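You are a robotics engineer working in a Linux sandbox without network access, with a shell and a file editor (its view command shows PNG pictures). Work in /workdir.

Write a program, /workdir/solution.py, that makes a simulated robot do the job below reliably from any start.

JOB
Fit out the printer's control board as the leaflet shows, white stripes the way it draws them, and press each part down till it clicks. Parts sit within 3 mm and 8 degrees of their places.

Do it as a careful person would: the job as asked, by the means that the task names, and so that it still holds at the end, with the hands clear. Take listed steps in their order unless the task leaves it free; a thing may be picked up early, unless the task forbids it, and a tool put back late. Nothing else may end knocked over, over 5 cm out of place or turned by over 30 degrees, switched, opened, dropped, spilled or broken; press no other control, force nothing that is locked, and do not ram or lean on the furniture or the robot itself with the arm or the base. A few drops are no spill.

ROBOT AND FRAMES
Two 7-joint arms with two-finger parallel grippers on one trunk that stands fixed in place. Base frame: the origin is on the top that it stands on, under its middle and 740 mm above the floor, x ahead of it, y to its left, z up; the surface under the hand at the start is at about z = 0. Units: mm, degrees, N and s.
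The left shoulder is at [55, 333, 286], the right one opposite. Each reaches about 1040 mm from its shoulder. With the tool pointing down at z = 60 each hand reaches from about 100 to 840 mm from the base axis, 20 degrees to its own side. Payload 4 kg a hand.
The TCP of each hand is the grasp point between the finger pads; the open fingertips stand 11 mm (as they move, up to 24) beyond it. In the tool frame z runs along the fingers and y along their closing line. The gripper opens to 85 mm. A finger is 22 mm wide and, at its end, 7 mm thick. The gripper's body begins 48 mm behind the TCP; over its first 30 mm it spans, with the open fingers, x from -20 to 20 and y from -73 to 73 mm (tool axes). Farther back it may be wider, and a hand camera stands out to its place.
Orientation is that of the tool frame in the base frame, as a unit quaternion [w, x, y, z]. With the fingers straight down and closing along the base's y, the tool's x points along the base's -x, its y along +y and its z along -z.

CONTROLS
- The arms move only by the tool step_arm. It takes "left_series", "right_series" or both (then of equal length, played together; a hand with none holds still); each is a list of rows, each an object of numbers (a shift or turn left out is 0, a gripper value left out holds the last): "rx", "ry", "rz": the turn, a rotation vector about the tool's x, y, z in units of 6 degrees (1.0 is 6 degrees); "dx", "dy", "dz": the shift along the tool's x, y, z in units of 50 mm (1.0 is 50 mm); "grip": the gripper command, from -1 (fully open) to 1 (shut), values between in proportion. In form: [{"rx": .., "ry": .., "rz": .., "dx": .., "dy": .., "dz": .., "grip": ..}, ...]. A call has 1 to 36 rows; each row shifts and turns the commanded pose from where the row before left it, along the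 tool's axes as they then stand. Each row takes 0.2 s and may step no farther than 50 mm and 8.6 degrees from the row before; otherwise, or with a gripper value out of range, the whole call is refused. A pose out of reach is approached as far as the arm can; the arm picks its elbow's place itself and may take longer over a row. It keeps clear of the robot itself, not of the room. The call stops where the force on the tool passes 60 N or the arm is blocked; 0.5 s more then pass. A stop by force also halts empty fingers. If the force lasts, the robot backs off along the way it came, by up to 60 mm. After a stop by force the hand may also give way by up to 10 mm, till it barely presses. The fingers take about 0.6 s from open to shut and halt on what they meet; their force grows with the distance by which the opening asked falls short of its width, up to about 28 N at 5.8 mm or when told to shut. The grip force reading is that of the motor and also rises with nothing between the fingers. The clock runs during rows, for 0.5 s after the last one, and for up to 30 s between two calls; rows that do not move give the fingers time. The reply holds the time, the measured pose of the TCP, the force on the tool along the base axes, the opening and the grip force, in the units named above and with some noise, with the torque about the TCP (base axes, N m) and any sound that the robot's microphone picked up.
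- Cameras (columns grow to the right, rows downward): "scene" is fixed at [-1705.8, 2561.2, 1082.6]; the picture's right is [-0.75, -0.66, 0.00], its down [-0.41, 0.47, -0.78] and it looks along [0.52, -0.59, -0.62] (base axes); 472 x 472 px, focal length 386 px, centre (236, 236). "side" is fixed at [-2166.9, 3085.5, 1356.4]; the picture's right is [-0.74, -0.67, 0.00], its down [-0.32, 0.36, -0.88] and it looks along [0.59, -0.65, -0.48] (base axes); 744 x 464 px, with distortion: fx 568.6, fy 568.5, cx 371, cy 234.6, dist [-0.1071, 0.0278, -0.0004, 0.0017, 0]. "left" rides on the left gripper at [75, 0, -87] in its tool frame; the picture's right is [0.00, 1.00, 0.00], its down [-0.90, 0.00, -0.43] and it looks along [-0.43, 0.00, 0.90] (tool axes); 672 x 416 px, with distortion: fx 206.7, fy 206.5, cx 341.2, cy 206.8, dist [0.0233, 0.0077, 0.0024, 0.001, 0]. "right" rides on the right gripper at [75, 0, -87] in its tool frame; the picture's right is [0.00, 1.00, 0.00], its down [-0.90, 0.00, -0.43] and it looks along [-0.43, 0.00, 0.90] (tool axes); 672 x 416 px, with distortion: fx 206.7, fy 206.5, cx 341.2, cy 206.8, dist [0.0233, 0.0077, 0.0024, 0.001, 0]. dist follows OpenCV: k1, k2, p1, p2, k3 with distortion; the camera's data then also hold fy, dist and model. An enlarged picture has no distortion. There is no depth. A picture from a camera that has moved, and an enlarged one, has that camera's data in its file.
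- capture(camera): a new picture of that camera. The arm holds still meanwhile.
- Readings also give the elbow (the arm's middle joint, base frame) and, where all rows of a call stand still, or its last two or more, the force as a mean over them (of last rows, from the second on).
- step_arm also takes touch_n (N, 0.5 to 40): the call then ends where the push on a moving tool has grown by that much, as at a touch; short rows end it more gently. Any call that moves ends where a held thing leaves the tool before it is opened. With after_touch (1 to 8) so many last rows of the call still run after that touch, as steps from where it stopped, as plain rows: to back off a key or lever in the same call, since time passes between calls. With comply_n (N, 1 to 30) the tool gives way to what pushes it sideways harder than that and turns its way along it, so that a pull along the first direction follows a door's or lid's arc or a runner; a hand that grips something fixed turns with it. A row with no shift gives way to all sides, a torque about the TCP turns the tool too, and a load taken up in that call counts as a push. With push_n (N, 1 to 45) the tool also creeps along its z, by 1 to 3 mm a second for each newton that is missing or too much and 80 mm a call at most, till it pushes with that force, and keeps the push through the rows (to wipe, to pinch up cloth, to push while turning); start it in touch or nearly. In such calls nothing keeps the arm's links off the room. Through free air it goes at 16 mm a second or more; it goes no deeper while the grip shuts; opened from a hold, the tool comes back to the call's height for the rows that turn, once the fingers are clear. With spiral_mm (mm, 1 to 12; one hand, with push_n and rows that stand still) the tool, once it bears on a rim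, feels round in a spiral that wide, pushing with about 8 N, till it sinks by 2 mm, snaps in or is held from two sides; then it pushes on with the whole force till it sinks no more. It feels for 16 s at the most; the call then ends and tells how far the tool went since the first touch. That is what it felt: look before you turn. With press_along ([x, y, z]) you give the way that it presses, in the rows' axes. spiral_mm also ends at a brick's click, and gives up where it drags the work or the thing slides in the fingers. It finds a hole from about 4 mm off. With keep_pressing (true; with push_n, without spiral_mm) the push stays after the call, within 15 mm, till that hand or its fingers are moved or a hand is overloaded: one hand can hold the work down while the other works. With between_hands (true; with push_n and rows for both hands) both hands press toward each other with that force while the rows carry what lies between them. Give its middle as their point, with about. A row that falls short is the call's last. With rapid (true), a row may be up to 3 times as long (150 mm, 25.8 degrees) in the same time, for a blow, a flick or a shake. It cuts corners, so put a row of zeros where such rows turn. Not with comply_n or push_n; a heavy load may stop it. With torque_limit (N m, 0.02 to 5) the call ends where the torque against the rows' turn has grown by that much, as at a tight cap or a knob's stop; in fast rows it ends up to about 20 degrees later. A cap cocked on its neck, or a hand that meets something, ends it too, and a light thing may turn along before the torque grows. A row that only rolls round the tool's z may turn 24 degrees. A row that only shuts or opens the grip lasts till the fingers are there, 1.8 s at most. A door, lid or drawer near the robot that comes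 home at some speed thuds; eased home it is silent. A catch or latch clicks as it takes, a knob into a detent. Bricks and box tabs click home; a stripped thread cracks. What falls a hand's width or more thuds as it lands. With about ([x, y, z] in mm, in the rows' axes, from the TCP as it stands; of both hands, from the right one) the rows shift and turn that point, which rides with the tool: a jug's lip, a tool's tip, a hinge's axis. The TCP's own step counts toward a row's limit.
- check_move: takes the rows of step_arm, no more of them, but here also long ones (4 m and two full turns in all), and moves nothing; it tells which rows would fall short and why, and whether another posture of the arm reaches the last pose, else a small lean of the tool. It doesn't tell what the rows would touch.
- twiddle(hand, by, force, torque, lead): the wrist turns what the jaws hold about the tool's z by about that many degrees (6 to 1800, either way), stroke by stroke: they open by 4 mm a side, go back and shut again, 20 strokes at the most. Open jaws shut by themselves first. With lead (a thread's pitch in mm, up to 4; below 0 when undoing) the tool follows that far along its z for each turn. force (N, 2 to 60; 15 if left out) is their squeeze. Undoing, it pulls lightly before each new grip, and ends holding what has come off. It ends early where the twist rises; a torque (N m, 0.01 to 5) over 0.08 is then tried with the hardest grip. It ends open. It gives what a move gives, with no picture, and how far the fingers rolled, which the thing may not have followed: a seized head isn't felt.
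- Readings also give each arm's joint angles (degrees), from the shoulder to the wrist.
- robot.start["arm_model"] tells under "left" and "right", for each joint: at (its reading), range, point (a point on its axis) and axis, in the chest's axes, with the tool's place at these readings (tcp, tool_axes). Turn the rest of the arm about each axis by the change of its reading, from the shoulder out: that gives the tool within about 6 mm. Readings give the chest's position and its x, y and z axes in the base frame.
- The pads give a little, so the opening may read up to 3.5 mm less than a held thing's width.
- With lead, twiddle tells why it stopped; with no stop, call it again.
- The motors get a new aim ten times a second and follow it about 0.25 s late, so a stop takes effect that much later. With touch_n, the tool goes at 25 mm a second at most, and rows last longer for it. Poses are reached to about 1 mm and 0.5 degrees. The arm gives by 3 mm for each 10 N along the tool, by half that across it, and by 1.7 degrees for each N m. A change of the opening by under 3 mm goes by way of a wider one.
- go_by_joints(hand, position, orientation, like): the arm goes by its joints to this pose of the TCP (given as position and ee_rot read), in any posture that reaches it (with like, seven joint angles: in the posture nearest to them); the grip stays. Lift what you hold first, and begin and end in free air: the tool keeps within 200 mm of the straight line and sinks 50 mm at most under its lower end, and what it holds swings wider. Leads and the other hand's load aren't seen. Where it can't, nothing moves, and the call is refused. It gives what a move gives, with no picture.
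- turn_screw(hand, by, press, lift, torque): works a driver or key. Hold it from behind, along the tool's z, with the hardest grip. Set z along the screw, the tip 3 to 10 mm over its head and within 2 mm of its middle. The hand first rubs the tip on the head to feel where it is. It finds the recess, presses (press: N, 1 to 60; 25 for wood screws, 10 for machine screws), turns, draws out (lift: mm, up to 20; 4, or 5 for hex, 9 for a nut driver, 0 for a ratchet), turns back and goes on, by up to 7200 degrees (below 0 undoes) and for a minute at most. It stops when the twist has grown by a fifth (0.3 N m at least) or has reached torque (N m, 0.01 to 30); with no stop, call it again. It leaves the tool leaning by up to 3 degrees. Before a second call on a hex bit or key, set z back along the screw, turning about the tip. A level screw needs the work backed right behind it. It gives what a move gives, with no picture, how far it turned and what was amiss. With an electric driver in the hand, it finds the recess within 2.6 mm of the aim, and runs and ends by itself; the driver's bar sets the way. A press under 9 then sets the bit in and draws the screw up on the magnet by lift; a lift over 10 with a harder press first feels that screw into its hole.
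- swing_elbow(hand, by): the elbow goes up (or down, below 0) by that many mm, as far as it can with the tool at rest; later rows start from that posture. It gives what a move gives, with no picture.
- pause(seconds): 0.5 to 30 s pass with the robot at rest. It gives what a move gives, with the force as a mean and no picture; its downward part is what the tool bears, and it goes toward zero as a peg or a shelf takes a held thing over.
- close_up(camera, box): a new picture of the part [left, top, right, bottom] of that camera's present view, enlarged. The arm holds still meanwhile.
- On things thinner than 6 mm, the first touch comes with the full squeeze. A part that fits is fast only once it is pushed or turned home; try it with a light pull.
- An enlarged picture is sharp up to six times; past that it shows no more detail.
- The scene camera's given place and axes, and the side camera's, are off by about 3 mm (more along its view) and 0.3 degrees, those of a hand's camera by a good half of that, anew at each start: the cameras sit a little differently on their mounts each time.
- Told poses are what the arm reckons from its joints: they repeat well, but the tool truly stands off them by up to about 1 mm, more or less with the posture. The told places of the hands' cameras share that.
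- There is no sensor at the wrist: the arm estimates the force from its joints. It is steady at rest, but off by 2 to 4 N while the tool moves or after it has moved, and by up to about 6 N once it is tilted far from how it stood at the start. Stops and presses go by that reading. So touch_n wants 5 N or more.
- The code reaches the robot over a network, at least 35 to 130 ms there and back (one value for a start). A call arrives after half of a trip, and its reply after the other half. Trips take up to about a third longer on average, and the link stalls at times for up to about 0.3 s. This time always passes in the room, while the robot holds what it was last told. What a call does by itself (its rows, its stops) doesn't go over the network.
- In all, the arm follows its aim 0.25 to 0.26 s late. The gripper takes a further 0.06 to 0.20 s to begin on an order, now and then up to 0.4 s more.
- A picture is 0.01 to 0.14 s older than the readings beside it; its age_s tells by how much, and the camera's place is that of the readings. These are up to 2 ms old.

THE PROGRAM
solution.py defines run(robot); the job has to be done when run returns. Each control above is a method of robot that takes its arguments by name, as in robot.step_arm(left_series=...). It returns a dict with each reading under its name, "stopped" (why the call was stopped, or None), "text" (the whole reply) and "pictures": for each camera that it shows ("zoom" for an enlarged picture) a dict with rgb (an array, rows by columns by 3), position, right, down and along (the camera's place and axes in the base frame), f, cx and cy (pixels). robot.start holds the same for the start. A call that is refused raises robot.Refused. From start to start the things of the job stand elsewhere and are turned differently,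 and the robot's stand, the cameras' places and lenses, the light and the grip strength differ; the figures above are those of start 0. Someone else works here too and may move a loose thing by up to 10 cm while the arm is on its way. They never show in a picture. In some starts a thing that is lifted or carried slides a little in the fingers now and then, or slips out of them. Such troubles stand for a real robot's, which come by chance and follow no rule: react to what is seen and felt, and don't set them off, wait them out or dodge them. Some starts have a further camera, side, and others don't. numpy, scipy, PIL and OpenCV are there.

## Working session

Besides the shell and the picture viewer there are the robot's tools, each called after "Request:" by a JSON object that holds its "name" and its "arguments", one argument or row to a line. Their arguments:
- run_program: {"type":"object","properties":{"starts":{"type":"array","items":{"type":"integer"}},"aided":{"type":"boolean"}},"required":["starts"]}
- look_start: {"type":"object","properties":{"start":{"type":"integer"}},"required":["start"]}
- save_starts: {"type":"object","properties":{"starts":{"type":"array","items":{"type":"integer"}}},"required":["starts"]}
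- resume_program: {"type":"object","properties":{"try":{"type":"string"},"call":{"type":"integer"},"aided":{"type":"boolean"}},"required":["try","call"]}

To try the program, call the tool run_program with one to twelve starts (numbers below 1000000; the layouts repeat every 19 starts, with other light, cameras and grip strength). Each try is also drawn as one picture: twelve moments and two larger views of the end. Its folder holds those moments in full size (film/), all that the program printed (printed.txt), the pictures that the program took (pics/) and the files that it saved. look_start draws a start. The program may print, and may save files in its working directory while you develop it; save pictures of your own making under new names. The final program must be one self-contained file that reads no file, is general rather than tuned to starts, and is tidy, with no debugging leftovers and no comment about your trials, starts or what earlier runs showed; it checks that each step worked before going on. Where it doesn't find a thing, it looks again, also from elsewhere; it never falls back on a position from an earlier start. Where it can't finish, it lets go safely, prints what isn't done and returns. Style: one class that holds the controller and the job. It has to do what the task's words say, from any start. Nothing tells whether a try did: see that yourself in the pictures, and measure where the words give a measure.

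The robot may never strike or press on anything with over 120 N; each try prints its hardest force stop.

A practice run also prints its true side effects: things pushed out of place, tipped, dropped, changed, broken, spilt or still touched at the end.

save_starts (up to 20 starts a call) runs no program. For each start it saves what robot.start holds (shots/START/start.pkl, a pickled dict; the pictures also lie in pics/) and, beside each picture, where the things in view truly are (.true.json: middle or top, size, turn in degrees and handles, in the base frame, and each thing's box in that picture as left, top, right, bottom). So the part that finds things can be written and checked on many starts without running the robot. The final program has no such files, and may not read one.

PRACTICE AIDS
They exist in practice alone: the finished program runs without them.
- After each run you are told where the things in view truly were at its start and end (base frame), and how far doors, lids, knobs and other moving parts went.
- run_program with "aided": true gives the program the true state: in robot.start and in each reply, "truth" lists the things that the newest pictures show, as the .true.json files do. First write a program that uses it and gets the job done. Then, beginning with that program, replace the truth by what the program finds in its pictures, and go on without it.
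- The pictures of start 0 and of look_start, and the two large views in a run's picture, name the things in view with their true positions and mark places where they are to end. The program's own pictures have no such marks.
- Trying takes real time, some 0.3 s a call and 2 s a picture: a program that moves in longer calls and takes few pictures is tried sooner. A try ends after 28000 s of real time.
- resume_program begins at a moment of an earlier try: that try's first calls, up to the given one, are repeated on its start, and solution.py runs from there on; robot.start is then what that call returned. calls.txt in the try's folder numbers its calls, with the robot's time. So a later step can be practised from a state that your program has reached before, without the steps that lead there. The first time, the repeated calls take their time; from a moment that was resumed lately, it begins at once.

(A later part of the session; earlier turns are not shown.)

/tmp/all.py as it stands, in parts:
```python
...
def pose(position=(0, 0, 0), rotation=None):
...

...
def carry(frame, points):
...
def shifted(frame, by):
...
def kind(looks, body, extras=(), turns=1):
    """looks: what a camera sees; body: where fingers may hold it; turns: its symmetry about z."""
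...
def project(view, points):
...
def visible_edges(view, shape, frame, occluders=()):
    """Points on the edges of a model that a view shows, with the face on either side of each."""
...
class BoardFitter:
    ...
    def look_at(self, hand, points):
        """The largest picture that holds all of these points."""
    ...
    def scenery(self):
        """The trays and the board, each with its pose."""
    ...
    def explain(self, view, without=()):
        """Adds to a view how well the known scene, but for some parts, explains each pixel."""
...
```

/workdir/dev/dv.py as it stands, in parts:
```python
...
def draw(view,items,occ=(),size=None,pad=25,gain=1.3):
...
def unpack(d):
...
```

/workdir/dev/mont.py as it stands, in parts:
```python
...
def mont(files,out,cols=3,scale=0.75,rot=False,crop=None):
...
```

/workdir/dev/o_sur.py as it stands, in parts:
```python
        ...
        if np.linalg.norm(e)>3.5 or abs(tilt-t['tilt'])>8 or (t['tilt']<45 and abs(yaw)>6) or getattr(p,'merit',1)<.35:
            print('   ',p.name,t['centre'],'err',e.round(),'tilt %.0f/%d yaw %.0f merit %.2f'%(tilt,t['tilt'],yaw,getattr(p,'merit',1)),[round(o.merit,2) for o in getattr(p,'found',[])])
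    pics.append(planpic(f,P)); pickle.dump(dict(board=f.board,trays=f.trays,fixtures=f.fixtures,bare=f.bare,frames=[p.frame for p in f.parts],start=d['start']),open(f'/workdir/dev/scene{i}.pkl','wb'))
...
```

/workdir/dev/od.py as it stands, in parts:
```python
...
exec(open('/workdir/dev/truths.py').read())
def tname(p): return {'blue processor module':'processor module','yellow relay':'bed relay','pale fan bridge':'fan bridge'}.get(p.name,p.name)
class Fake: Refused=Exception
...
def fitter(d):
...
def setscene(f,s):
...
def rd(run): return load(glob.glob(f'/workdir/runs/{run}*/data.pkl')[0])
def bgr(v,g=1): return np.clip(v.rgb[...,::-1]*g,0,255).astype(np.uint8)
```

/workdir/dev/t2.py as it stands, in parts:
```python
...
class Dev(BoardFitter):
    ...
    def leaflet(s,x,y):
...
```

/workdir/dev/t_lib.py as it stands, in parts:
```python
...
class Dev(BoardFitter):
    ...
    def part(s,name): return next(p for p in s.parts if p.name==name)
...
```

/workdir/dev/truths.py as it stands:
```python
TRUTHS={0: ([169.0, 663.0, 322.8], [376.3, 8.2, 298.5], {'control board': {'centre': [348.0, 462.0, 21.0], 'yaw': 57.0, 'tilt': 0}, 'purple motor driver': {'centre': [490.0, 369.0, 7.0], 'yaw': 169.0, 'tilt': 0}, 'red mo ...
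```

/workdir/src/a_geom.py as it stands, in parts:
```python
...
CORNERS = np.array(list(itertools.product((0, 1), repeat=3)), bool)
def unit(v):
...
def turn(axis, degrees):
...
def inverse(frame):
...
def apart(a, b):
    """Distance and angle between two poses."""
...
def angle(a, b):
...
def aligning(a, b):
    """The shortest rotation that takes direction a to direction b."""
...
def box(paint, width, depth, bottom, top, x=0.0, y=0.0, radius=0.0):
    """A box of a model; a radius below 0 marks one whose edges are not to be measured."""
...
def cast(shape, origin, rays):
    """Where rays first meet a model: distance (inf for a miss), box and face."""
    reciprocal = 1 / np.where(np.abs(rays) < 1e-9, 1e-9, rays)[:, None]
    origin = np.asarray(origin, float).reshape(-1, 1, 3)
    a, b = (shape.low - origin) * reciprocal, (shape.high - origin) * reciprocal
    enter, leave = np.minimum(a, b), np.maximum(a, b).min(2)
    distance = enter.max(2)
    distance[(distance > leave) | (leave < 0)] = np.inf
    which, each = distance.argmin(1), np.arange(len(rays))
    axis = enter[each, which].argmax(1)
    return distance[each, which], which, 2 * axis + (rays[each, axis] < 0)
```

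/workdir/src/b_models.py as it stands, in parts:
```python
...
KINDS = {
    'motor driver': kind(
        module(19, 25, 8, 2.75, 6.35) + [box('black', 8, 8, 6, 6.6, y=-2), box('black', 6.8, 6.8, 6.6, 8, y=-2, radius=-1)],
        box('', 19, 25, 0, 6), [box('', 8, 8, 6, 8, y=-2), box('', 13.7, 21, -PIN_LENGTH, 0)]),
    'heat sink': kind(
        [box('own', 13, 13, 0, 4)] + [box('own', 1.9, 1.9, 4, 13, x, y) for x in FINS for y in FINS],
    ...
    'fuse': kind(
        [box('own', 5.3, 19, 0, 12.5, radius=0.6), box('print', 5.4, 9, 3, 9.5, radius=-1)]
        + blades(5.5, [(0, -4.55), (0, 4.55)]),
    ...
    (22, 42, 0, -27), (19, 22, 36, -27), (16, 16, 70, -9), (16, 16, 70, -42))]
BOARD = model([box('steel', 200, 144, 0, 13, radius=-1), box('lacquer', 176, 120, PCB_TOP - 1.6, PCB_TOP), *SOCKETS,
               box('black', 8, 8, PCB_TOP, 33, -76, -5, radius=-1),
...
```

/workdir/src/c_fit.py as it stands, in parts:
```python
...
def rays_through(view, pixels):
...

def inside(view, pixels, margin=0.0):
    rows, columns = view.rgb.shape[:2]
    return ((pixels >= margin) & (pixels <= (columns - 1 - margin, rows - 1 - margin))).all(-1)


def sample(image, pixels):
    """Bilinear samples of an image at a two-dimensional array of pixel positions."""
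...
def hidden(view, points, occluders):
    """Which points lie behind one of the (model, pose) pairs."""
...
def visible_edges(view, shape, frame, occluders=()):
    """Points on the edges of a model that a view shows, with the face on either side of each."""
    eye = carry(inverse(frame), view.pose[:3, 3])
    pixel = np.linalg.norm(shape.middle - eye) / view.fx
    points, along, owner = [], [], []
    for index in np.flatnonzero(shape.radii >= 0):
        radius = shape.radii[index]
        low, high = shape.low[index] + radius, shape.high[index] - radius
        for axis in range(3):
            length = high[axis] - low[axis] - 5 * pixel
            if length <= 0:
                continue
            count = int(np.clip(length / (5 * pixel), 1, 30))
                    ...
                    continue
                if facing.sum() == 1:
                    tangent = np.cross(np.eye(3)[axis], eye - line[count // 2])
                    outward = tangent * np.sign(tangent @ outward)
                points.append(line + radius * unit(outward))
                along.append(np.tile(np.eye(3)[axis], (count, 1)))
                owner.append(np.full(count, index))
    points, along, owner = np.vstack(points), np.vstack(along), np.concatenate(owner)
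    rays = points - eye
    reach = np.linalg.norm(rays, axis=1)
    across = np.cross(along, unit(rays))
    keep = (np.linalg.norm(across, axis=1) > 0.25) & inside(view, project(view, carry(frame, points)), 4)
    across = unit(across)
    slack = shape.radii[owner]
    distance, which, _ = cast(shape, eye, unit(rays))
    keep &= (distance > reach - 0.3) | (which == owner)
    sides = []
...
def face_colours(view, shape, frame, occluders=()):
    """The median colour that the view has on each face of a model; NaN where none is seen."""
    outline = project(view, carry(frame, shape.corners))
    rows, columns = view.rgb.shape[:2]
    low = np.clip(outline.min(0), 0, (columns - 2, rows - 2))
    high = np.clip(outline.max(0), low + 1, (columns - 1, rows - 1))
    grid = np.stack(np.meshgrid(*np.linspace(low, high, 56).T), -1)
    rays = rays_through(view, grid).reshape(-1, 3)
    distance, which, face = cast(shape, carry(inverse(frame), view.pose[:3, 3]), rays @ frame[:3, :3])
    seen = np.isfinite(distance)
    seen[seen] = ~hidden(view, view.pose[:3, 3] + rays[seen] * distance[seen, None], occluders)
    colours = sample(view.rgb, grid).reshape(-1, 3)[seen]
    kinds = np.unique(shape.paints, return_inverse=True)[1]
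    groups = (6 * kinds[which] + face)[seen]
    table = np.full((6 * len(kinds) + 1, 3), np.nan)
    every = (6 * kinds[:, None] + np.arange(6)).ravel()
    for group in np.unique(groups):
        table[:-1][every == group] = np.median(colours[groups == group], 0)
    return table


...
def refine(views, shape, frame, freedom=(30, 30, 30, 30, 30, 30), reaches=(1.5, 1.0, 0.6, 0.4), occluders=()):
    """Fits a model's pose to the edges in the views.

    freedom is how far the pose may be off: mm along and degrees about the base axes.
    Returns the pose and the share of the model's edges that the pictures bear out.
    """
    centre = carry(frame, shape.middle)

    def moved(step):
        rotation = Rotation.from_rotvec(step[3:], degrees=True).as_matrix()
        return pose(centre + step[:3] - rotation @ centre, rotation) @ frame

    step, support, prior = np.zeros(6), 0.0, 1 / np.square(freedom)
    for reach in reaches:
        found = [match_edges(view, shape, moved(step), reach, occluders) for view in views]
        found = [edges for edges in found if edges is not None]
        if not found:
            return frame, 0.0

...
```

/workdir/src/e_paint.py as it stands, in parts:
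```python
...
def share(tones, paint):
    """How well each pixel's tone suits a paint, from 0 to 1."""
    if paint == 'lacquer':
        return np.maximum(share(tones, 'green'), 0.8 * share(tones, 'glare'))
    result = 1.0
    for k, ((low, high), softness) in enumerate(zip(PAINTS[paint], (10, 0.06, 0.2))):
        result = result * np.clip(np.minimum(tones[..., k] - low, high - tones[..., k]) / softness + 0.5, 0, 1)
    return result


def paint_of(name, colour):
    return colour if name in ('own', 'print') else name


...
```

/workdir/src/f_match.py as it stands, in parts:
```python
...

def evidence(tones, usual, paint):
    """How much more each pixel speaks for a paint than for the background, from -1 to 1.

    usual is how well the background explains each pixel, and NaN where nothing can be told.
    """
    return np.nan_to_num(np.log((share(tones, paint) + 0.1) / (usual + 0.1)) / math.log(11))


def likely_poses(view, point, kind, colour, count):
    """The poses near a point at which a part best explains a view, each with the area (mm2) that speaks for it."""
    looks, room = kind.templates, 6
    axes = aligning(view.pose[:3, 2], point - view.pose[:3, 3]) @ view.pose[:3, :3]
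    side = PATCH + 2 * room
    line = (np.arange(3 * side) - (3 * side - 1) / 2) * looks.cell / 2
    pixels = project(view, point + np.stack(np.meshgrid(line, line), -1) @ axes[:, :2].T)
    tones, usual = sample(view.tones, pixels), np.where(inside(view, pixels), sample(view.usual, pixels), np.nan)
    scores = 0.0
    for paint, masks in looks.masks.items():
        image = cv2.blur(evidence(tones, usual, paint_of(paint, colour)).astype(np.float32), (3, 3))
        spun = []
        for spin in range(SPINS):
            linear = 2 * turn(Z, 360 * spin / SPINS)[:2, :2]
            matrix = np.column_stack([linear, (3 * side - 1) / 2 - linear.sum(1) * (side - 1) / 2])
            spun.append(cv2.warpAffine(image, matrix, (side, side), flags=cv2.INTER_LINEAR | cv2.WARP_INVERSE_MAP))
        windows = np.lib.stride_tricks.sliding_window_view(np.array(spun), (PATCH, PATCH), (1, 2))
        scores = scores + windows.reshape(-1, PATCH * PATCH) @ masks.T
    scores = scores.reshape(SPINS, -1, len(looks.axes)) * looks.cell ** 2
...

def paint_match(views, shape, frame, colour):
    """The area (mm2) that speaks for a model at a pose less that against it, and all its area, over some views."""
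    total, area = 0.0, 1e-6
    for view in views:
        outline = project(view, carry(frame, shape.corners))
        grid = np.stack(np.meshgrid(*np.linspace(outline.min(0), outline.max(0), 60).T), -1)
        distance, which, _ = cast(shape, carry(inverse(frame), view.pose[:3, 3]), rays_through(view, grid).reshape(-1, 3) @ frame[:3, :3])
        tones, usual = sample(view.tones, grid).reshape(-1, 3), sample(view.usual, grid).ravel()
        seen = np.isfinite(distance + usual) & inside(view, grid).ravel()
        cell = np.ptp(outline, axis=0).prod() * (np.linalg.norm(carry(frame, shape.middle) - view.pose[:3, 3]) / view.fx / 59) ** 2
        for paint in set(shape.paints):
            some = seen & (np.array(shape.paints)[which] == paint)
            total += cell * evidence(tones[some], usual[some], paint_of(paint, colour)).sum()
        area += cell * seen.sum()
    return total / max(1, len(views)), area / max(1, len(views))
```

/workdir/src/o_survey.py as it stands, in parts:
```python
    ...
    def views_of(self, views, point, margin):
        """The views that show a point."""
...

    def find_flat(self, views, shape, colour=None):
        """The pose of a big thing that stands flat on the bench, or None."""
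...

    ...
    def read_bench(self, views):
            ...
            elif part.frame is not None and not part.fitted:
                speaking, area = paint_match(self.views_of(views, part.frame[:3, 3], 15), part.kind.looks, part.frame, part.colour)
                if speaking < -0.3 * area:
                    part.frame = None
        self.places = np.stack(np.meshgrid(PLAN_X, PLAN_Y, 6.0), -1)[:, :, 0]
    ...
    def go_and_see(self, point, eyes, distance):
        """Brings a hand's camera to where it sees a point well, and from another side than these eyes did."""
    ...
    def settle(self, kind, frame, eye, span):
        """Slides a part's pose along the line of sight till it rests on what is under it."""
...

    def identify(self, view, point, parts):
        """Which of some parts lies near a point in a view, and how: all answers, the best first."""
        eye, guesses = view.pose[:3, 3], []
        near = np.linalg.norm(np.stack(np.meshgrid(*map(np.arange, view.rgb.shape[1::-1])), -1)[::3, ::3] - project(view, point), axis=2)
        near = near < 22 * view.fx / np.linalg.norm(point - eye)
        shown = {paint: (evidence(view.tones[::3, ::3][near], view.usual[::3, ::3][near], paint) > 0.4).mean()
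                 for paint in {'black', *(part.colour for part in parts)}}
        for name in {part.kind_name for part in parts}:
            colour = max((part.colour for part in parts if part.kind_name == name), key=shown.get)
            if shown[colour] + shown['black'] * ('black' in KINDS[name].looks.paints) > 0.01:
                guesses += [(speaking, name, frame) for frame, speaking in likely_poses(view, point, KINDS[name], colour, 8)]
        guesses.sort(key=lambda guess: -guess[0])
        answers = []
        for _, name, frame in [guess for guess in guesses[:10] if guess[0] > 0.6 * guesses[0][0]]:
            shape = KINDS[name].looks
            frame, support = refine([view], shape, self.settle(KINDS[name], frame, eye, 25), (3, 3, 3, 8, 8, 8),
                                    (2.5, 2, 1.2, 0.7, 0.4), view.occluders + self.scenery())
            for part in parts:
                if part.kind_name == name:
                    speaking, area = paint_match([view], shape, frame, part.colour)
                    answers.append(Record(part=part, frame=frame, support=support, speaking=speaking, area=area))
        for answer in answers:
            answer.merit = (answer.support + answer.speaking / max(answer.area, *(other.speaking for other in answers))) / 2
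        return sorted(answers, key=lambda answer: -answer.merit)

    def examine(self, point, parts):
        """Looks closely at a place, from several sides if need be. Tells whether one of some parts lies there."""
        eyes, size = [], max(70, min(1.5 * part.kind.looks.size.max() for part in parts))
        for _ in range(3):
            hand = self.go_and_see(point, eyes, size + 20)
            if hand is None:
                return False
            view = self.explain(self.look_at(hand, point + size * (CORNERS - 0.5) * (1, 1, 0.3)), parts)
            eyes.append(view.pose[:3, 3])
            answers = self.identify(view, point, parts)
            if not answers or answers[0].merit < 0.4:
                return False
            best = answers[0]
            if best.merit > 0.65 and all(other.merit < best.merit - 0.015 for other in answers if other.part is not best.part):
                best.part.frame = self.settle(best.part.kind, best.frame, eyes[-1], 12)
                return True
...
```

View /workdir/pics/m.png

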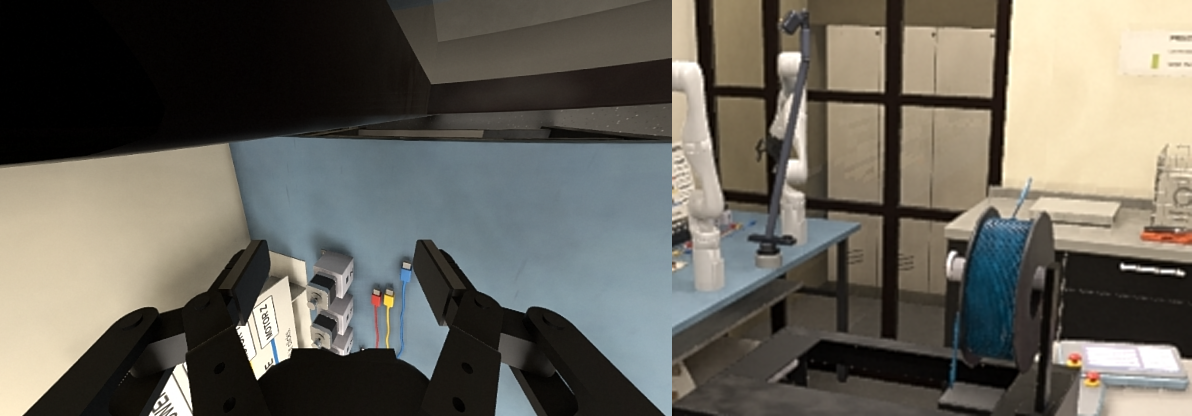

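```bash
cd /workdir
cat > /tmp/v.py <<'E'
exec(open('/workdir/dev/od.py').read())
ims=[]
for run,calls in (('016_start41',(53,55,57,96,100,91,93,89,59,109)),('016_start39',(68,72,56)),('016_start38',(90,73))):
    d=rd(run); f=fitter(d)
    for r in d['views']:
        if r['call'] in calls:
            v=unpack(r); setscene(f,r['scene']); f.explain(v,[p for p in f.parts if p.name in r['parts']])
            c=project(v,r['point']); s=300/(60*v.fx/np.linalg.norm(r['point']-v.pose[:3,3])); M=np.array([[s,0,150-s*c[0]],[0,s,110-s*c[1]]])
            a=cv2.warpAffine(bgr(v,1.2),M,(300,220)); b=cv2.warpAffine(np.dstack([np.nan_to_num(1-v.usual,nan=.4)*255]*3).astype(np.uint8),M/2,(150,110))
            if r['answers']:
                n,F,m=r['answers'][0]; p=next(p for p in f.parts if p.name==n)
                for q in project(v,carry(F,visible_edges(v,p.kind.looks,F).points)): cv2.circle(a,tuple((M@(*q,1)).round().astype(int).tolist()),0,(0,255,255),-1)
            a[-74:,-100:]=cv2.resize(b,(100,74)); cv2.putText(a,str(r['call']),(4,14),0,.5,(255,255,255)); ims.append(a)
mont(ims,'pics/m.png',5,1)
E
python3 /tmp/v.py
```

```text
(no output)
```

View /workdir/pics/m.png

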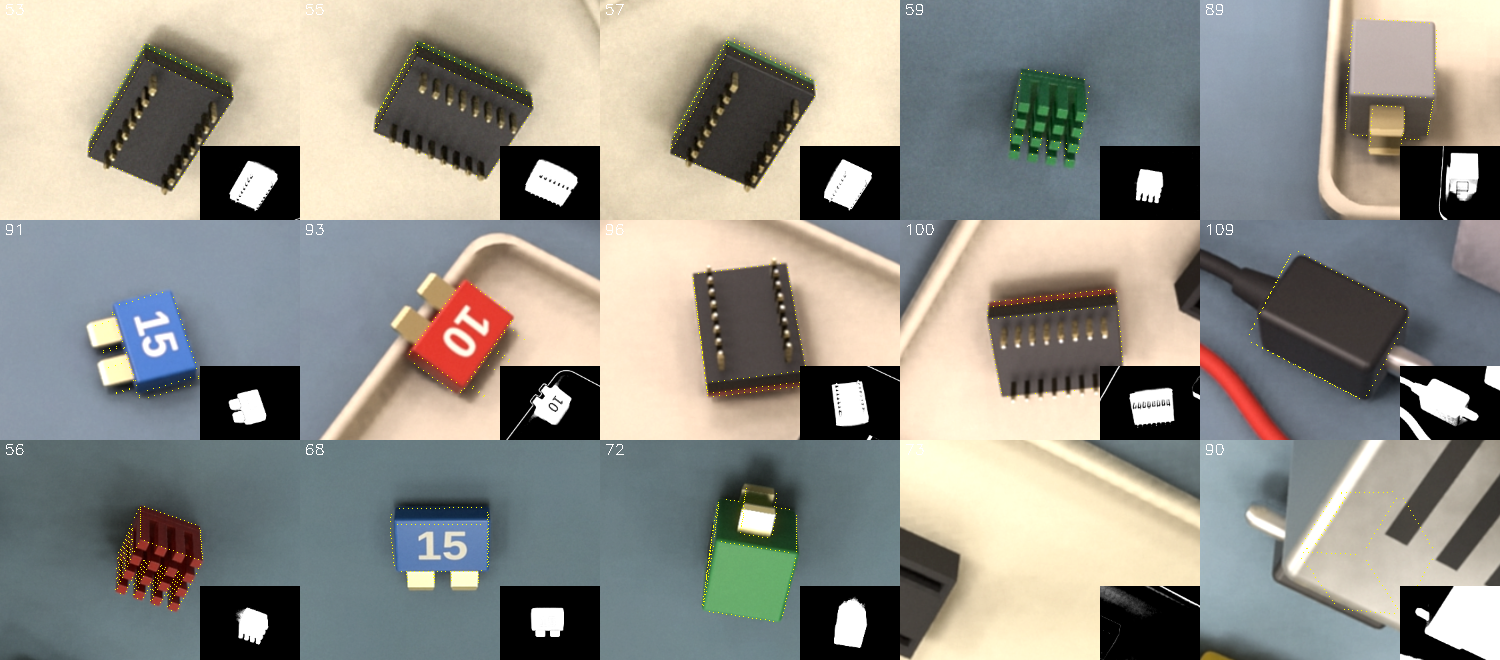

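```bash
cd /workdir && python3 - <<'E'
s=open('src/e_paint.py').read()
s=s.replace('''    if paint == 'lacquer':
        return np.maximum(share(tones, 'green'), 0.8 * share(tones, 'glare'))
''','''    if ' or ' in paint:
        return np.maximum.reduce([share(tones, one) for one in paint.split(' or ')])
''').replace('''    return colour if name in ('own', 'print') else name''','''    return name.replace('own', colour)''')
open('src/e_paint.py','w').write(s)
s=open('src/b_models.py').read()
s=s.replace("box('lacquer',","box('green or glare',").replace("box('print',","box('own or white',")
open('src/b_models.py','w').write(s)

s=open('src/c_fit.py').read()
s=s.replace('''    centre = carry(frame, shape.middle)

    def moved''','''    centre = carry(frame, shape.middle)
    about = carry(frame, shape.middle + (shape.size + 4) * (np.array(list(np.ndindex(7, 7, 3))) / (6, 6, 2) - 0.5))
    occluders = [one for one in occluders if any(hidden(view, about, [one]).any() for view in views)]

    def moved''')
# vectorised edge sampling
a=s.index("    points, along, owner = [], [], []"); b=s.index("    rays = points - eye")
s=s[:a]+'''    owner, axis, corner = np.nonzero((shape.radii >= 0)[:, None, None] & ~CORNERS.T)
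    radius, along = shape.radii[owner, None], np.eye(3)[axis]
    outward = np.where(CORNERS[corner], 1.0, -1.0) * (1 - along)
    middles = (shape.low + shape.high)[owner] / 2 + outward * ((shape.high - shape.low)[owner] / 2 - radius)
    lengths = (shape.high - shape.low)[owner, axis] - 2 * radius[:, 0] - 5 * pixel
    facing = ((eye - middles) * outward > 0).sum(1)
    tangent = np.cross(along, eye - middles)
    middles += radius * unit(np.where(facing[:, None] == 1, tangent * np.sign((tangent * outward).sum(1))[:, None], outward))
    counts = np.clip(lengths / (6 * pixel), 1, 24).astype(int) * ((facing > 0) & (lengths > 0))
    edge = np.repeat(np.arange(len(counts)), counts)
    steps = ((np.arange(len(edge)) - (np.cumsum(counts) - counts)[edge] + 0.5) / counts[edge] - 0.5) * lengths[edge]
    points, along, owner = middles[edge] + steps[:, None] * along[edge], along[edge], owner[edge]
'''+s[b:]
s=s.replace("np.linspace(low, high, 56)","np.linspace(low, high, 44)")
open('src/c_fit.py','w').write(s)

s=open('src/a_geom.py').read()
a=s.index("    reciprocal = 1 /")
s=s[:a]+'''    reciprocal = (1 / np.where(np.abs(rays) < 1e-9, 1e-9, rays)).T[..., None]
    origin = np.reshape(origin, (-1, 3)).T[..., None]
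    a, b = (shape.low.T[:, None] - origin) * reciprocal, (shape.high.T[:, None] - origin) * reciprocal
    enter, leave = np.minimum(a, b), np.maximum(a, b).min(0)
    distance = enter.max(0)
    distance[(distance > leave) | (leave < 0)] = np.inf
    which, each = distance.argmin(1), np.arange(len(rays))
    axis = enter[:, each, which].argmax(0)
    return distance[each, which], which, 2 * axis + (rays[each, axis] < 0)
'''
open('src/a_geom.py','w').write(s)

s=open('src/f_match.py').read()
a=s.index("def paint_match")
s=s[:a]+'''def paint_match(views, shape, frame, colour, unexplained=0.0):
    """How well the views' colours bear out a model at a pose, from -1 to 1.

    unexplained is the area (mm2) of the blob that the model should account for.
    """
    speaking, possible, area = 0.0, 0.0, 1e-6
    for view in views:
        outline = project(view, carry(frame, shape.corners))
        grid = np.stack(np.meshgrid(*np.linspace(outline.min(0), outline.max(0), 60).T), -1)
        rays = rays_through(view, grid).reshape(-1, 3) @ frame[:3, :3]
        distance, which, _ = cast(shape, carry(inverse(frame), view.pose[:3, 3]), rays)
        tones, usual = sample(view.tones, grid).reshape(-1, 3), sample(view.usual, grid).ravel()
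        seen = np.isfinite(distance + usual) & inside(view, grid).ravel()
        cell = np.ptp(outline, axis=0).prod() * (pixel_size(view, carry(frame, shape.middle)) / 59) ** 2
        for paint in set(shape.paints):
            some = seen & (np.array(shape.paints)[which] == paint)
            speaking += cell * evidence(share(tones[some], paint_of(paint, colour)), usual[some]).sum()
        possible += cell * evidence(1.0, usual[seen]).sum()
        area += cell * seen.sum()
    return max(-1.0, speaking / max(possible, unexplained, 0.3 * area))


def blob_near(view, point):
    """The pixels of what the background doesn't explain at a point, thin lines left out."""
    pixel = pixel_size(view, point)
    disc = cv2.getStructuringElement(cv2.MORPH_ELLIPSE, (int(2.2 / pixel) | 1,) * 2)
    mask = cv2.morphologyEx((view.usual < 0.5).astype(np.uint8), cv2.MORPH_OPEN, disc)
    patches = ndimage.label(cv2.morphologyEx(mask, cv2.MORPH_CLOSE, disc))[0]
    rows, columns = np.nonzero(patches)
    nearness = np.exp(-np.square((np.column_stack([columns, rows]) - project(view, point)) * pixel / 12).sum(1))
    weights = np.bincount(patches[rows, columns], nearness, minlength=1) * pixel ** 2
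    return (patches == weights.argmax()) & (weights.max() > 3)


def look_alikes(kind, frame):
    """Poses that a fit may have missed: the same outline turned about, laid flat, or tipped a little."""
    shape, rotation = kind.looks, frame[:3, :3]
    rotations = []
    for other in Rotation.create_group('O').as_matrix():
        fresh = not any(np.allclose(other, known @ same[:3, :3]) for known in rotations for same in kind.turns)
        if fresh and np.allclose(abs(other) @ shape.size, shape.size, rtol=0.18):
            rotations.append(other)
    up = abs(rotation[2]).argmax()
    flat = aligning(rotation[:, up] * np.sign(rotation[2, up]), Z) @ rotation
    rotations = [flat @ other for other in rotations] + [rotation @ other for other in rotations if apart(pose(rotation=flat), frame)[1] > 12]
    rotations += [turn(axis, 12) @ rotation for axis in (X, -X, Y, -Y)]
    return [pose(carry(frame, shape.middle) - rotation @ shape.middle, rotation) for rotation in rotations]
'''
s=s.replace('''def evidence(tones, usual, paint):
    """How much more each pixel speaks for a paint than for the background, from -1 to 1.

    usual is how well the background explains each pixel, and NaN where nothing can be told.
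    """
    return np.nan_to_num(np.log((share(tones, paint) + 0.1) / (usual + 0.1)) / math.log(11))''','''def evidence(painted, usual):
    """How much more each pixel speaks for a paint than for the background, from -1 to 1.

    usual is how well the background explains each pixel, and NaN where nothing can be told.
    """
    return np.nan_to_num(np.log((painted + 0.1) / (usual + 0.1)) / math.log(11))''')
s=s.replace("evidence(tones, usual, paint_of(paint, colour)).astype","evidence(share(tones, paint_of(paint, colour)), usual).astype")
open('src/f_match.py','w').write(s)

s=open('src/c_fit.py').read()
s=s.replace('''def inside(view''','''def pixel_size(view, point):
    return np.linalg.norm(point - view.pose[:3, 3]) / view.fx


def inside(view''')
s=s.replace("pixel = np.linalg.norm(shape.middle - eye) / view.fx","pixel = pixel_size(view, carry(frame, shape.middle))")
open('src/c_fit.py','w').write(s)

s=open('src/o_survey.py').read()
s=s.replace("def find_flat(self, views, shape, colour=None)","def find_flat(self, views, shape, colour='')")
s=s.replace('''                speaking, area = paint_match(self.views_of(views, part.frame[:3, 3], 15), part.kind.looks, part.frame, part.colour)
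                if speaking < -0.3 * area:
''','''                if paint_match(self.views_of(views, part.frame[:3, 3], 15), part.kind.looks, part.frame, part.colour) < -0.3:
''')
a=s.index("    def identify(")
s=s[:a]+'''    def identify(self, view, point, parts):
        """Which of some parts lies near a point in a view, and how: all answers, the best first."""
        eye, blob, pixel = view.pose[:3, 3], blob_near(view, point), pixel_size(view, point)
        if not blob.any():
            return []
        if blob.sum() * pixel ** 2 < 1.5 * max(np.sort(part.kind.looks.size)[1:].prod() for part in parts):
            ray = rays_through(view, ndimage.center_of_mass(blob)[::-1])
            point = eye + ray * (point[2] - eye[2]) / ray[2]
        unexplained = evidence(1.0, view.usual[blob]).sum() * pixel ** 2
        shown = {paint: (evidence(share(view.tones[blob], paint), view.usual[blob]) > 0.5).sum() * pixel ** 2
                 for paint in {'black', *(part.colour for part in parts)}}
        guesses, answers = [], []
        for name, kind in KINDS.items():
            rivals = sorted((part for part in parts if part.kind is kind), key=lambda part: -shown[part.colour])
            if rivals and shown[rivals[0].colour] + shown['black'] * ('black' in kind.looks.paints) > 15:
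                sure = all(shown[rivals[0].colour] > 2 * shown[other.colour] + 3 for other in rivals[1:])
                guesses += [Record(part=rivals[0], frame=frame, merit=speaking, sure=sure)
                            for frame, speaking in likely_poses(view, point, kind, rivals[0].colour, 6)]

        def answer(guess, frame):
            kind = guess.part.kind
            frame, support = refine([view], kind.looks, self.settle(kind, frame, eye, 25), (3, 3, 3, 8, 8, 8),
                                    (2.5, 1.8, 1.2, 0.7, 0.4), view.occluders + self.scenery())
            colours = paint_match([view], kind.looks, frame, guess.part.colour, unexplained)
            answers.append(Record(part=guess.part, frame=frame, sure=guess.sure, support=support, colours=colours,
                                  merit=(support + colours) / 2))
            answers.sort(key=lambda one: -one.merit)

        guesses.sort(key=lambda guess: -guess.merit)
        for guess in guesses[:8]:
            if guess.merit > 0.7 * guesses[0].merit:
                answer(guess, guess.frame)
        for _ in range(2):
            best = answers[0] if answers else None
            for frame in look_alikes(best.part.kind, best.frame) if best and best.merit > 0.45 else ():
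                answer(best, frame)
            if not best or apart(best.frame, answers[0].frame)[1] < 5:
                break
        return answers

    def examine(self, point, parts):
        """Looks closely at a place, from several sides if need be. Tells whether one of some parts lies there."""
        eyes, size = [], max(70, min(1.5 * part.kind.looks.size.max() for part in parts))
        for _ in range(3):
            hand = self.go_and_see(point, eyes, size + 20)
            if hand is None:
                return False
            view = self.explain(self.look_at(hand, point + size * (CORNERS - 0.5) * (1, 1, 0.3)), parts)
            eyes.append(view.pose[:3, 3])
            answers = self.identify(view, point, parts)
            if not answers or answers[0].merit < 0.45:
                return False
            best = answers[0]
            if best.merit > 0.72 and best.sure:
                best.part.frame = self.settle(best.part.kind, best.frame, eyes[-1], 5)
                return True
        return False
'''
open('src/o_survey.py','w').write(s)
E
cat > dev/o_id.py <<'E'
exec(open('/workdir/dev/od.py').read())
ims=[]
for run in sys.argv[1:]:
    d=rd(run); f=fitter(d); T=TRUTHS[int(run.split('start')[1])%19][2]
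    for r in d['views']:
        if 'answers' not in r: continue
        v=unpack(r); setscene(f,r['scene']); near=[p for p in f.parts if p.kind_name!='fan bridge' and np.linalg.norm(np.array(T[tname(p)]['centre'][:2])-r['point'][:2])<25]
        P=[p for p in f.parts if p.kind_name!='fan bridge']
        for p in near: p.frame=None
        f.explain(v); t0=time.time(); A=f.identify(v,r['point'],P); dt=time.time()-t0
        if not A:
            if near: print(run,r['call'],'NOTHING',near[0].name)
            continue
        a=A[0]; p=a.part; t=T[tname(p)]; F=a.frame; G=f.settle(p.kind,F,v.pose[:3,3],5)
        e=carry(F,p.kind.looks.middle)-t['centre']; tilt=angle(F[:3,2],Z); sy=360/len(p.kind.turns); yaw=(math.degrees(math.atan2(F[1,0],F[0,0]))-t['yaw']+sy/2)%sy-sy/2
        q=next((b for b in A if b.part is not p or min(apart(F@k,b.frame)[1] for k in p.kind.turns)>20),None)
        bad='false' if not near else 'WRONG' if p not in near else 'POSE' if np.linalg.norm(e)>3.5 or abs(tilt-t['tilt'])>5 or (t['tilt']<45 and abs(yaw)>4) else 'ok'
        if bad!='ok' or a.merit<.8 or not a.sure or (q and q.merit>a.merit-.03):
            print(run[-7:],r['call'],bad,p.name,'sure' if a.sure else '??','m %.2f s %.2f c %.2f alt %.2f'%(a.merit,a.support,a.colours,q.merit if q else 0),*(('e',e.round(1),'%.1f'%(G-F)[2,3],'tilt %.0f/%d yaw %.0f'%(tilt,t['tilt'],yaw)) if near else ()),'%.1fs'%dt,flush=True)
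        if near and (bad!='ok' or a.merit<.75): ims.append(draw(v,[(p.kind.looks,F)],size=240,gain=1.1)); cv2.putText(ims[-1],run[-2:]+' %d'%r['call'],(4,14),0,.5,(255,255,255))
if ims: mont(ims[:18],'pics/m.png',6,1)
E
time python3 dev/o_id.py 016_start38 016_start39 016_start41
```

```text
start38 49 POSE orange heat sink sure m 0.81 s 0.86 c 0.77 alt 0.81 e [-0.7  0.3  1.2] -0.9 tilt 6/0 yaw 1 1.4s
start38 51 POSE red heat sink sure m 0.77 s 0.74 c 0.80 alt 0.75 e [-0.1  0.3 -1. ] 0.7 tilt 90/0 yaw 28 2.4s
start38 55 POSE green heat sink sure m 0.79 s 0.74 c 0.85 alt 0.77 e [-0.2 -0.3 -0.7] 0.5 tilt 89/0 yaw -1 1.9s
start38 77 false grey terminal plug sure m 0.06 s 0.09 c 0.04 alt 0.06 0.4s
start38 84 false grey terminal plug sure m 0.18 s 0.21 c 0.14 alt 0.16 0.4s
start38 86 WRONG grey terminal plug sure m 0.32 s 0.25 c 0.39 alt 0.29 e [-60.6 -10.1   0.6] -0.2 tilt 4/0 yaw 39 0.7s
start38 90 false grey terminal plug sure m 0.28 s 0.50 c 0.07 alt 0.27 0.6s
start38 93 false grey terminal plug sure m 0.24 s 0.41 c 0.07 alt 0.20 0.9s
start38 100 false blue processor module sure m 0.21 s 0.35 c 0.08 alt 0.20 0.8s
start38 103 false grey terminal plug sure m 0.20 s 0.27 c 0.13 alt 0.19 0.5s
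start38 106 false blue processor module sure m 0.26 s 0.46 c 0.07 alt 0.17 1.2s
start38 110 false blue processor module sure m 0.30 s 0.33 c 0.27 alt 0.20 1.1s
start38 112 false grey terminal plug sure m 0.23 s 0.42 c 0.04 alt 0.18 0.6s
start38 117 false blue processor module sure m 0.59 s 0.42 c 0.76 alt 0.59 3.6s
start38 120 false purple motor driver ?? m 0.34 s 0.34 c 0.34 alt 0.30 1.2s
start38 132 false blue processor module sure m 0.26 s 0.47 c 0.06 alt 0.20 1.2s
start39 56 POSE red heat sink sure m 0.78 s 0.73 c 0.83 alt 0.75 e [-0.6  0.3 -0. ] -0.2 tilt 89/0 yaw 40 1.4s
start39 70 ok grey terminal plug sure m 0.75 s 0.83 c 0.67 alt 0.73 e [-1.3  0.9 -0.9] 1.2 tilt 91/90 yaw -179 1.3s
start39 72 ok green terminal plug sure m 0.71 s 0.65 c 0.76 alt 0.68 e [-0.1  0.8 -0.1] 0.5 tilt 89/90 yaw -125 1.5s
start39 75 false purple motor driver ?? m 0.60 s 0.72 c 0.47 alt 0.56 2.1s
start39 85 ok purple heat sink sure m 0.80 s 0.75 c 0.85 alt 0.78 e [ 0.1  0.3 -1. ] 0.7 tilt 1/0 yaw -0 1.5s
start41 51 POSE red heat sink sure m 0.73 s 0.65 c 0.81 alt 0.73 e [0.9 0.4 0.1] -0.5 tilt 89/0 yaw 32 1.9s
start41 53 ok green motor driver sure m 0.79 s 0.86 c 0.73 alt 0.74 e [1.2 0.1 0.2] -0.2 tilt 178/180 yaw -180 1.3s
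start41 55 ok green motor driver sure m 0.80 s 0.86 c 0.73 alt 0.79 e [ 0.3  0.3 -1.2] 1.0 tilt 180/180 yaw -0 1.3s
start41 57 ok green motor driver sure m 0.86 s 0.94 c 0.77 alt 0.85 e [ 1.6  0.1 -0.5] 0.5 tilt 179/180 yaw 180 1.3s
start41 59 POSE green heat sink sure m 0.79 s 0.74 c 0.85 alt 0.79 e [ 1.4  0.1 -0.3] -0.0 tilt 89/0 yaw 1 1.5s
start41 72 false purple motor driver ?? m 0.64 s 0.66 c 0.61 alt 0.61 2.7s
start41 80 false purple motor driver ?? m 0.56 s 0.67 c 0.44 alt 0.48 2.1s
start41 83 false blue processor module sure m 0.28 s 0.49 c 0.07 alt 0.28 1.0s
start41 86 false blue processor module sure m 0.34 s 0.24 c 0.43 alt 0.27 0.9s
start41 89 ok grey terminal plug sure m 0.74 s 0.73 c 0.74 alt 0.72 e [-1.6 -0.9  2.2] -1.4 tilt 92/90 yaw 152 1.5s
start41 93 POSE red fuse sure m 0.69 s 0.73 c 0.66 alt 0.66 e [ 5.1 -0.5 -1.5] 0.4 tilt 76/107 yaw 4 0.9s
start41 96 WRONG orange motor driver ?? m 0.86 s 0.93 c 0.78 alt 0.80 e [-177.3  353.4    2.4] 1.4 tilt 178/0 yaw 8 1.2s
start41 98 WRONG purple motor driver ?? m 0.93 s 1.00 c 0.85 alt 0.91 e [-74.4 241.5   2.5] 2.0 tilt 175/0 yaw -149 1.2s
start41 100 ok red motor driver ?? m 0.80 s 0.99 c 0.62 alt 0.80 e [-2.  -2.2 -0.9] 0.8 tilt 178/180 yaw -180 1.3s
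start41 105 false grey terminal plug sure m 0.09 s 0.11 c 0.06 alt 0.08 0.6s
start41 107 false grey terminal plug sure m 0.13 s 0.19 c 0.07 alt 0.11 0.7s
start41 109 false blue processor module sure m 0.43 s 0.51 c 0.34 alt 0.36 0.9s
real	1m42.313s
user	2m8.632s
sys	0m0.384s
```

View /workdir/pics/m.png

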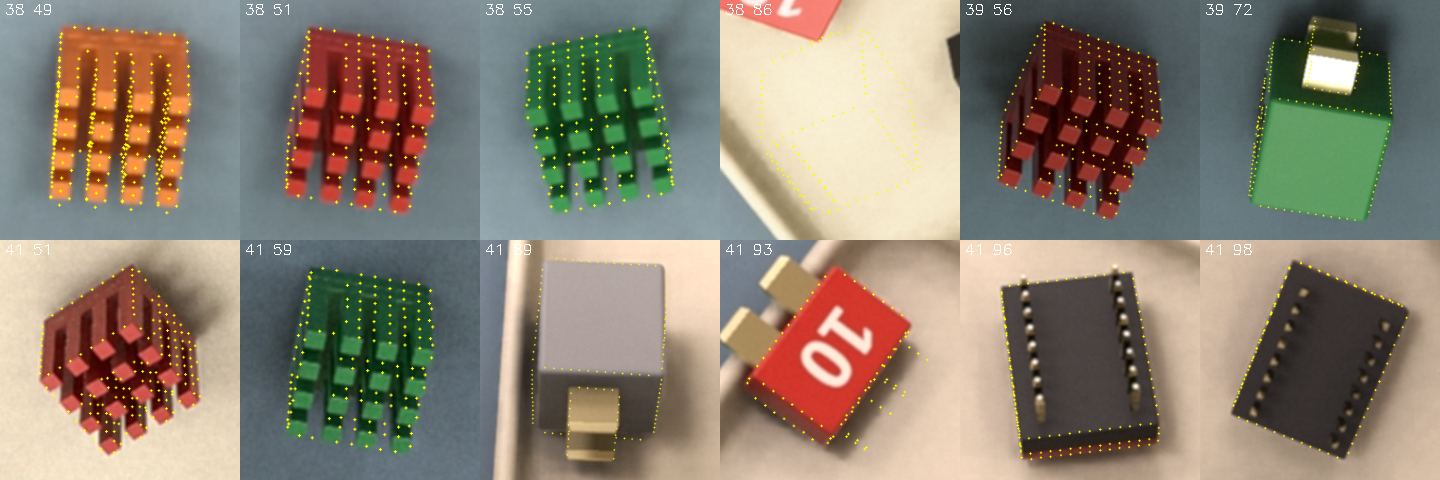

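```bash
cd /workdir && python3 - <<'E'
s=open('src/f_match.py').read()
a=s.index("def paint_match"); b=s.index("def blob_near")
s=s[:a]+'''def paint_match(view, shape, frame, colour, unexplained=0.0):
    """How well a view bears out a model at a pose: by its paints (-1 to 1), and by the evenness of its faces (0 to 1).

    unexplained is the area (mm2) of the blob that the model should account for.
    """
    outline = project(view, carry(frame, shape.corners))
    grid = np.stack(np.meshgrid(*np.linspace(outline.min(0), outline.max(0), 60).T), -1)
    rays = rays_through(view, grid).reshape(-1, 3) @ frame[:3, :3]
    distance, which, face = cast(shape, carry(inverse(frame), view.pose[:3, 3]), rays)
    tones, usual = sample(view.tones, grid).reshape(-1, 3), sample(view.usual, grid).ravel()
    logs = np.log(sample(view.rgb, grid).reshape(-1, 3) + 15)
    seen = np.isfinite(distance + usual) & inside(view, grid).ravel()
    speaking, even = 0.0, 0.0
    for paint in set(shape.paints):
        some = seen & (np.array(shape.paints)[which] == paint)
        speaking += evidence(share(tones[some], paint_of(paint, colour)), usual[some]).sum()
        for side in np.unique(face[some]):
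            patch = logs[some & (face == side)]
            even += np.exp(-np.square((patch - np.median(patch, 0)) / 0.15).mean(1)).sum()
    cell = np.ptp(outline, axis=0).prod() * (pixel_size(view, carry(frame, shape.middle)) / 59) ** 2
    possible = max(evidence(1.0, usual[seen]).sum(), unexplained / cell, 0.3 * seen.sum(), 1)
    return max(-1.0, speaking / possible), even / max(1, seen.sum())


'''+s[b:]
a=s.index("def look_alikes")
s=s[:a]+'''def laid_flat(kind, frame):
    """The nearest pose at which a face of a part's body is level."""
    up = abs(frame[2, :3]).argmax()
    rotation = aligning(frame[:3, up] * np.sign(frame[2, up]), Z) @ frame[:3, :3]
    return pose(carry(frame, kind.body.middle) - rotation @ kind.body.middle, rotation)


def look_alikes(kind, frame):
    """The poses at which a part's body has about the same outline as at this one."""
    body, rotations = kind.body, []
    for other in Rotation.create_group('O').as_matrix():
        fresh = not any(np.allclose(other, known @ same[:3, :3]) for known in rotations for same in kind.turns)
        if fresh and np.allclose(abs(other) @ body.size, body.size, rtol=0.2):
            rotations.append(other)
    return [frame @ pose(body.middle - rotation @ body.middle, rotation) for rotation in rotations]
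'''
open('src/f_match.py','w').write(s)

s=open('src/o_survey.py').read()
s=s.replace('''                if paint_match(self.views_of(views, part.frame[:3, 3], 15), part.kind.looks, part.frame, part.colour) < -0.3:
''','''                if max((paint_match(view, part.kind.looks, part.frame, part.colour)[0]
                        for view in self.views_of(views, part.frame[:3, 3], 15)), default=0) < -0.1:
''')
a=s.index("        def answer(guess"); b=s.index("    def examine")
s=s[:a]+'''        cut_off = blob[[0, -1]].any() or blob[:, [0, -1]].any()

        def looks_right(guess, frame):
            return sum(paint_match(view, guess.part.kind.looks, frame, guess.part.colour, unexplained))

        def answer(guess, frame, reach, flat=False):
            kind = guess.part.kind
            freedom = (3, 3, 0.3, 0.2, 0.2, 8) if flat else (3, 3, 3, 8, 8, 8)
            frame, support = refine([view], kind.looks, self.settle(kind, frame, eye, 25), freedom,
                                    np.geomspace(reach, 0.4, 5), view.occluders + self.scenery())
            colours, even = paint_match(view, kind.looks, frame, guess.part.colour, unexplained)
            answers.append(Record(part=guess.part, frame=frame, sure=guess.sure, support=support, colours=colours, even=even,
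                                  merit=(support + colours + even) / 3 + 0.02 * flat - 0.06 * cut_off))
            answers.sort(key=lambda one: -one.merit)

        guesses.sort(key=lambda guess: -guess.merit)
        for guess in guesses[:8]:
            if guess.merit > 0.7 * guesses[0].merit:
                answer(guess, guess.frame, 2.5)
        for _ in range(3):
            if not answers or answers[0].merit < 0.5:
                break
            best, kind = answers[0], answers[0].part.kind
            for flat, frame in ((True, laid_flat(kind, best.frame)), (False, best.frame)):
                for other in sorted(look_alikes(kind, frame), key=lambda other: -looks_right(best, other))[:4 if flat else 2]:
                    answer(best, other, 1.5, flat)
            for axis in (X, -X, Y, -Y):
                middle = carry(best.frame, kind.body.middle)
                answer(best, pose(middle, turn(axis, 12)) @ shifted(best.frame, -middle), 1.5)
            if answers[0].merit < best.merit + 0.03:
                break
        return answers

'''+s[b:]
open('src/o_survey.py','w').write(s)
s=open('dev/o_id.py').read()
s=s.replace("c %.2f alt %.2f'%(a.merit,a.support,a.colours,","c %.2f e %.2f alt %.2f'%(a.merit,a.support,a.colours,a.even,")
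s=s.replace("if bad!='ok' or a.merit<.8","if bad=='false' and a.merit<.5: continue\n        if bad!='ok' or a.merit<.78")
s=s.replace("np.linalg.norm(np.array(T[tname(p)]['centre'][:2])-r['point'][:2])<25]","np.linalg.norm(np.array(T[tname(p)]['centre'][:2])-r['point'][:2])<25]\n        for p in f.parts:\n            if p.frame is not None and np.linalg.norm(p.frame[:2,3]-T[tname(p)]['centre'][:2])>20: p.frame=None")
open('dev/o_id.py','w').write(s)
E
export OMP_NUM_THREADS=1; time python3 dev/o_id.py 016_start38 016_start39 016_start41
```

```text
start38 49 POSE orange heat sink sure m 0.66 s 0.85 c 0.76 e 0.32 alt 0.66 e [-0.3  0.1 -0.4] -0.0 tilt 90/0 yaw 0 1.6s
start38 51 POSE red heat sink sure m 0.62 s 0.75 c 0.79 e 0.27 alt 0.61 e [-0.4  0.4 -0.5] -0.0 tilt 90/0 yaw 41 1.9s
start38 55 ok green heat sink sure m 0.66 s 0.60 c 0.89 e 0.41 alt 0.63 e [-0.2 -0.1 -0.4] -0.0 tilt 0/0 yaw -1 2.0s
start38 86 WRONG grey terminal plug sure m 0.55 s 0.21 c 0.39 e 0.98 alt 0.52 e [-61.2 -11.2   0.1] -0.0 tilt 0/0 yaw 40 1.4s
start39 46 ok orange heat sink sure m 0.67 s 0.79 c 0.86 e 0.31 alt 0.62 e [-0.4 -0.4 -0.5] 0.2 tilt 0/0 yaw 0 1.6s
start39 48 ok green heat sink sure m 0.72 s 0.80 c 0.91 e 0.40 alt 0.63 e [-0.   0.4 -0.4] -0.0 tilt 0/0 yaw 0 1.5s
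start39 56 ok red heat sink sure m 0.67 s 0.73 c 0.87 e 0.35 alt 0.63 e [-0.6  0.6 -0.5] 0.2 tilt 0/0 yaw 0 2.6s
start39 66 ok red fuse sure m 0.77 s 0.89 c 0.79 e 0.64 alt 0.63 e [-0.6  0.5 -0.8] 0.7 tilt 89/90 yaw 19 1.4s
start39 70 ok grey terminal plug sure m 0.73 s 0.82 c 0.64 e 0.73 alt 0.70 e [-1.3  1.  -0.9] 1.2 tilt 90/90 yaw -0 1.7s
start39 72 ok green terminal plug sure m 0.70 s 0.66 c 0.76 e 0.69 alt 0.69 e [-1.2  0.6 -1.6] 2.2 tilt 91/90 yaw -63 3.1s
start39 75 false purple motor driver ?? m 0.57 s 0.67 c 0.46 e 0.75 alt 0.54 2.6s
start39 85 POSE purple heat sink sure m 0.66 s 0.80 c 0.78 e 0.39 alt 0.65 e [-0.6  2.   1.9] 0.9 tilt 132/0 yaw -5 2.0s
start41 47 ok orange heat sink sure m 0.68 s 0.82 c 0.81 e 0.34 alt 0.61 e [ 0.4  0.7 -0.3] -0.2 tilt 0/0 yaw 0 2.4s
start41 49 ok purple heat sink sure m 0.72 s 0.83 c 0.88 e 0.38 alt 0.62 e [ 0.6  0.1 -0.4] -0.0 tilt 0/0 yaw 0 1.9s
start41 51 ok red heat sink sure m 0.60 s 0.62 c 0.83 e 0.28 alt 0.59 e [ 0.8  0.  -0.6] -0.0 tilt 0/0 yaw 0 2.2s
start41 55 ok green motor driver sure m 0.76 s 0.88 c 0.72 e 0.63 alt 0.75 e [ 0.8 -0.  -0.2] -0.0 tilt 180/180 yaw -0 2.8s
start41 57 ok green motor driver sure m 0.79 s 0.89 c 0.77 e 0.65 alt 0.78 e [ 1.5 -0.  -0.2] -0.0 tilt 180/180 yaw 180 2.2s
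start41 59 ok green heat sink sure m 0.67 s 0.64 c 0.89 e 0.42 alt 0.64 e [ 1.6  0.1 -0.4] -0.0 tilt 0/0 yaw 0 1.8s
start41 72 false purple motor driver ?? m 0.57 s 0.61 c 0.59 e 0.69 alt 0.54 2.7s
start41 89 ok grey terminal plug sure m 0.77 s 0.72 c 0.75 e 0.77 alt 0.76 e [-1.4  0.5  0.2] 0.2 tilt 90/90 yaw -104 2.3s
start41 93 POSE red fuse sure m 0.66 s 0.61 c 0.73 e 0.63 alt 0.64 e [ 0.2 -2.2  4.1] 0.7 tilt 106/107 yaw 9 1.0s
start41 96 WRONG orange motor driver ?? m 0.82 s 0.93 c 0.78 e 0.76 alt 0.79 e [-177.3  353.4    2.5] 1.4 tilt 178/0 yaw 8 2.1s
start41 98 WRONG purple motor driver ?? m 0.87 s 1.00 c 0.86 e 0.74 alt 0.86 e [-74.3 241.3   2.1] 2.0 tilt 177/0 yaw -149 2.0s
start41 100 ok red motor driver ?? m 0.76 s 0.96 c 0.62 e 0.64 alt 0.76 e [-1.7 -2.1 -0.3] -0.0 tilt 180/180 yaw 0 1.9s
real	2m13.848s
user	2m13.495s
sys	0m0.336s
```

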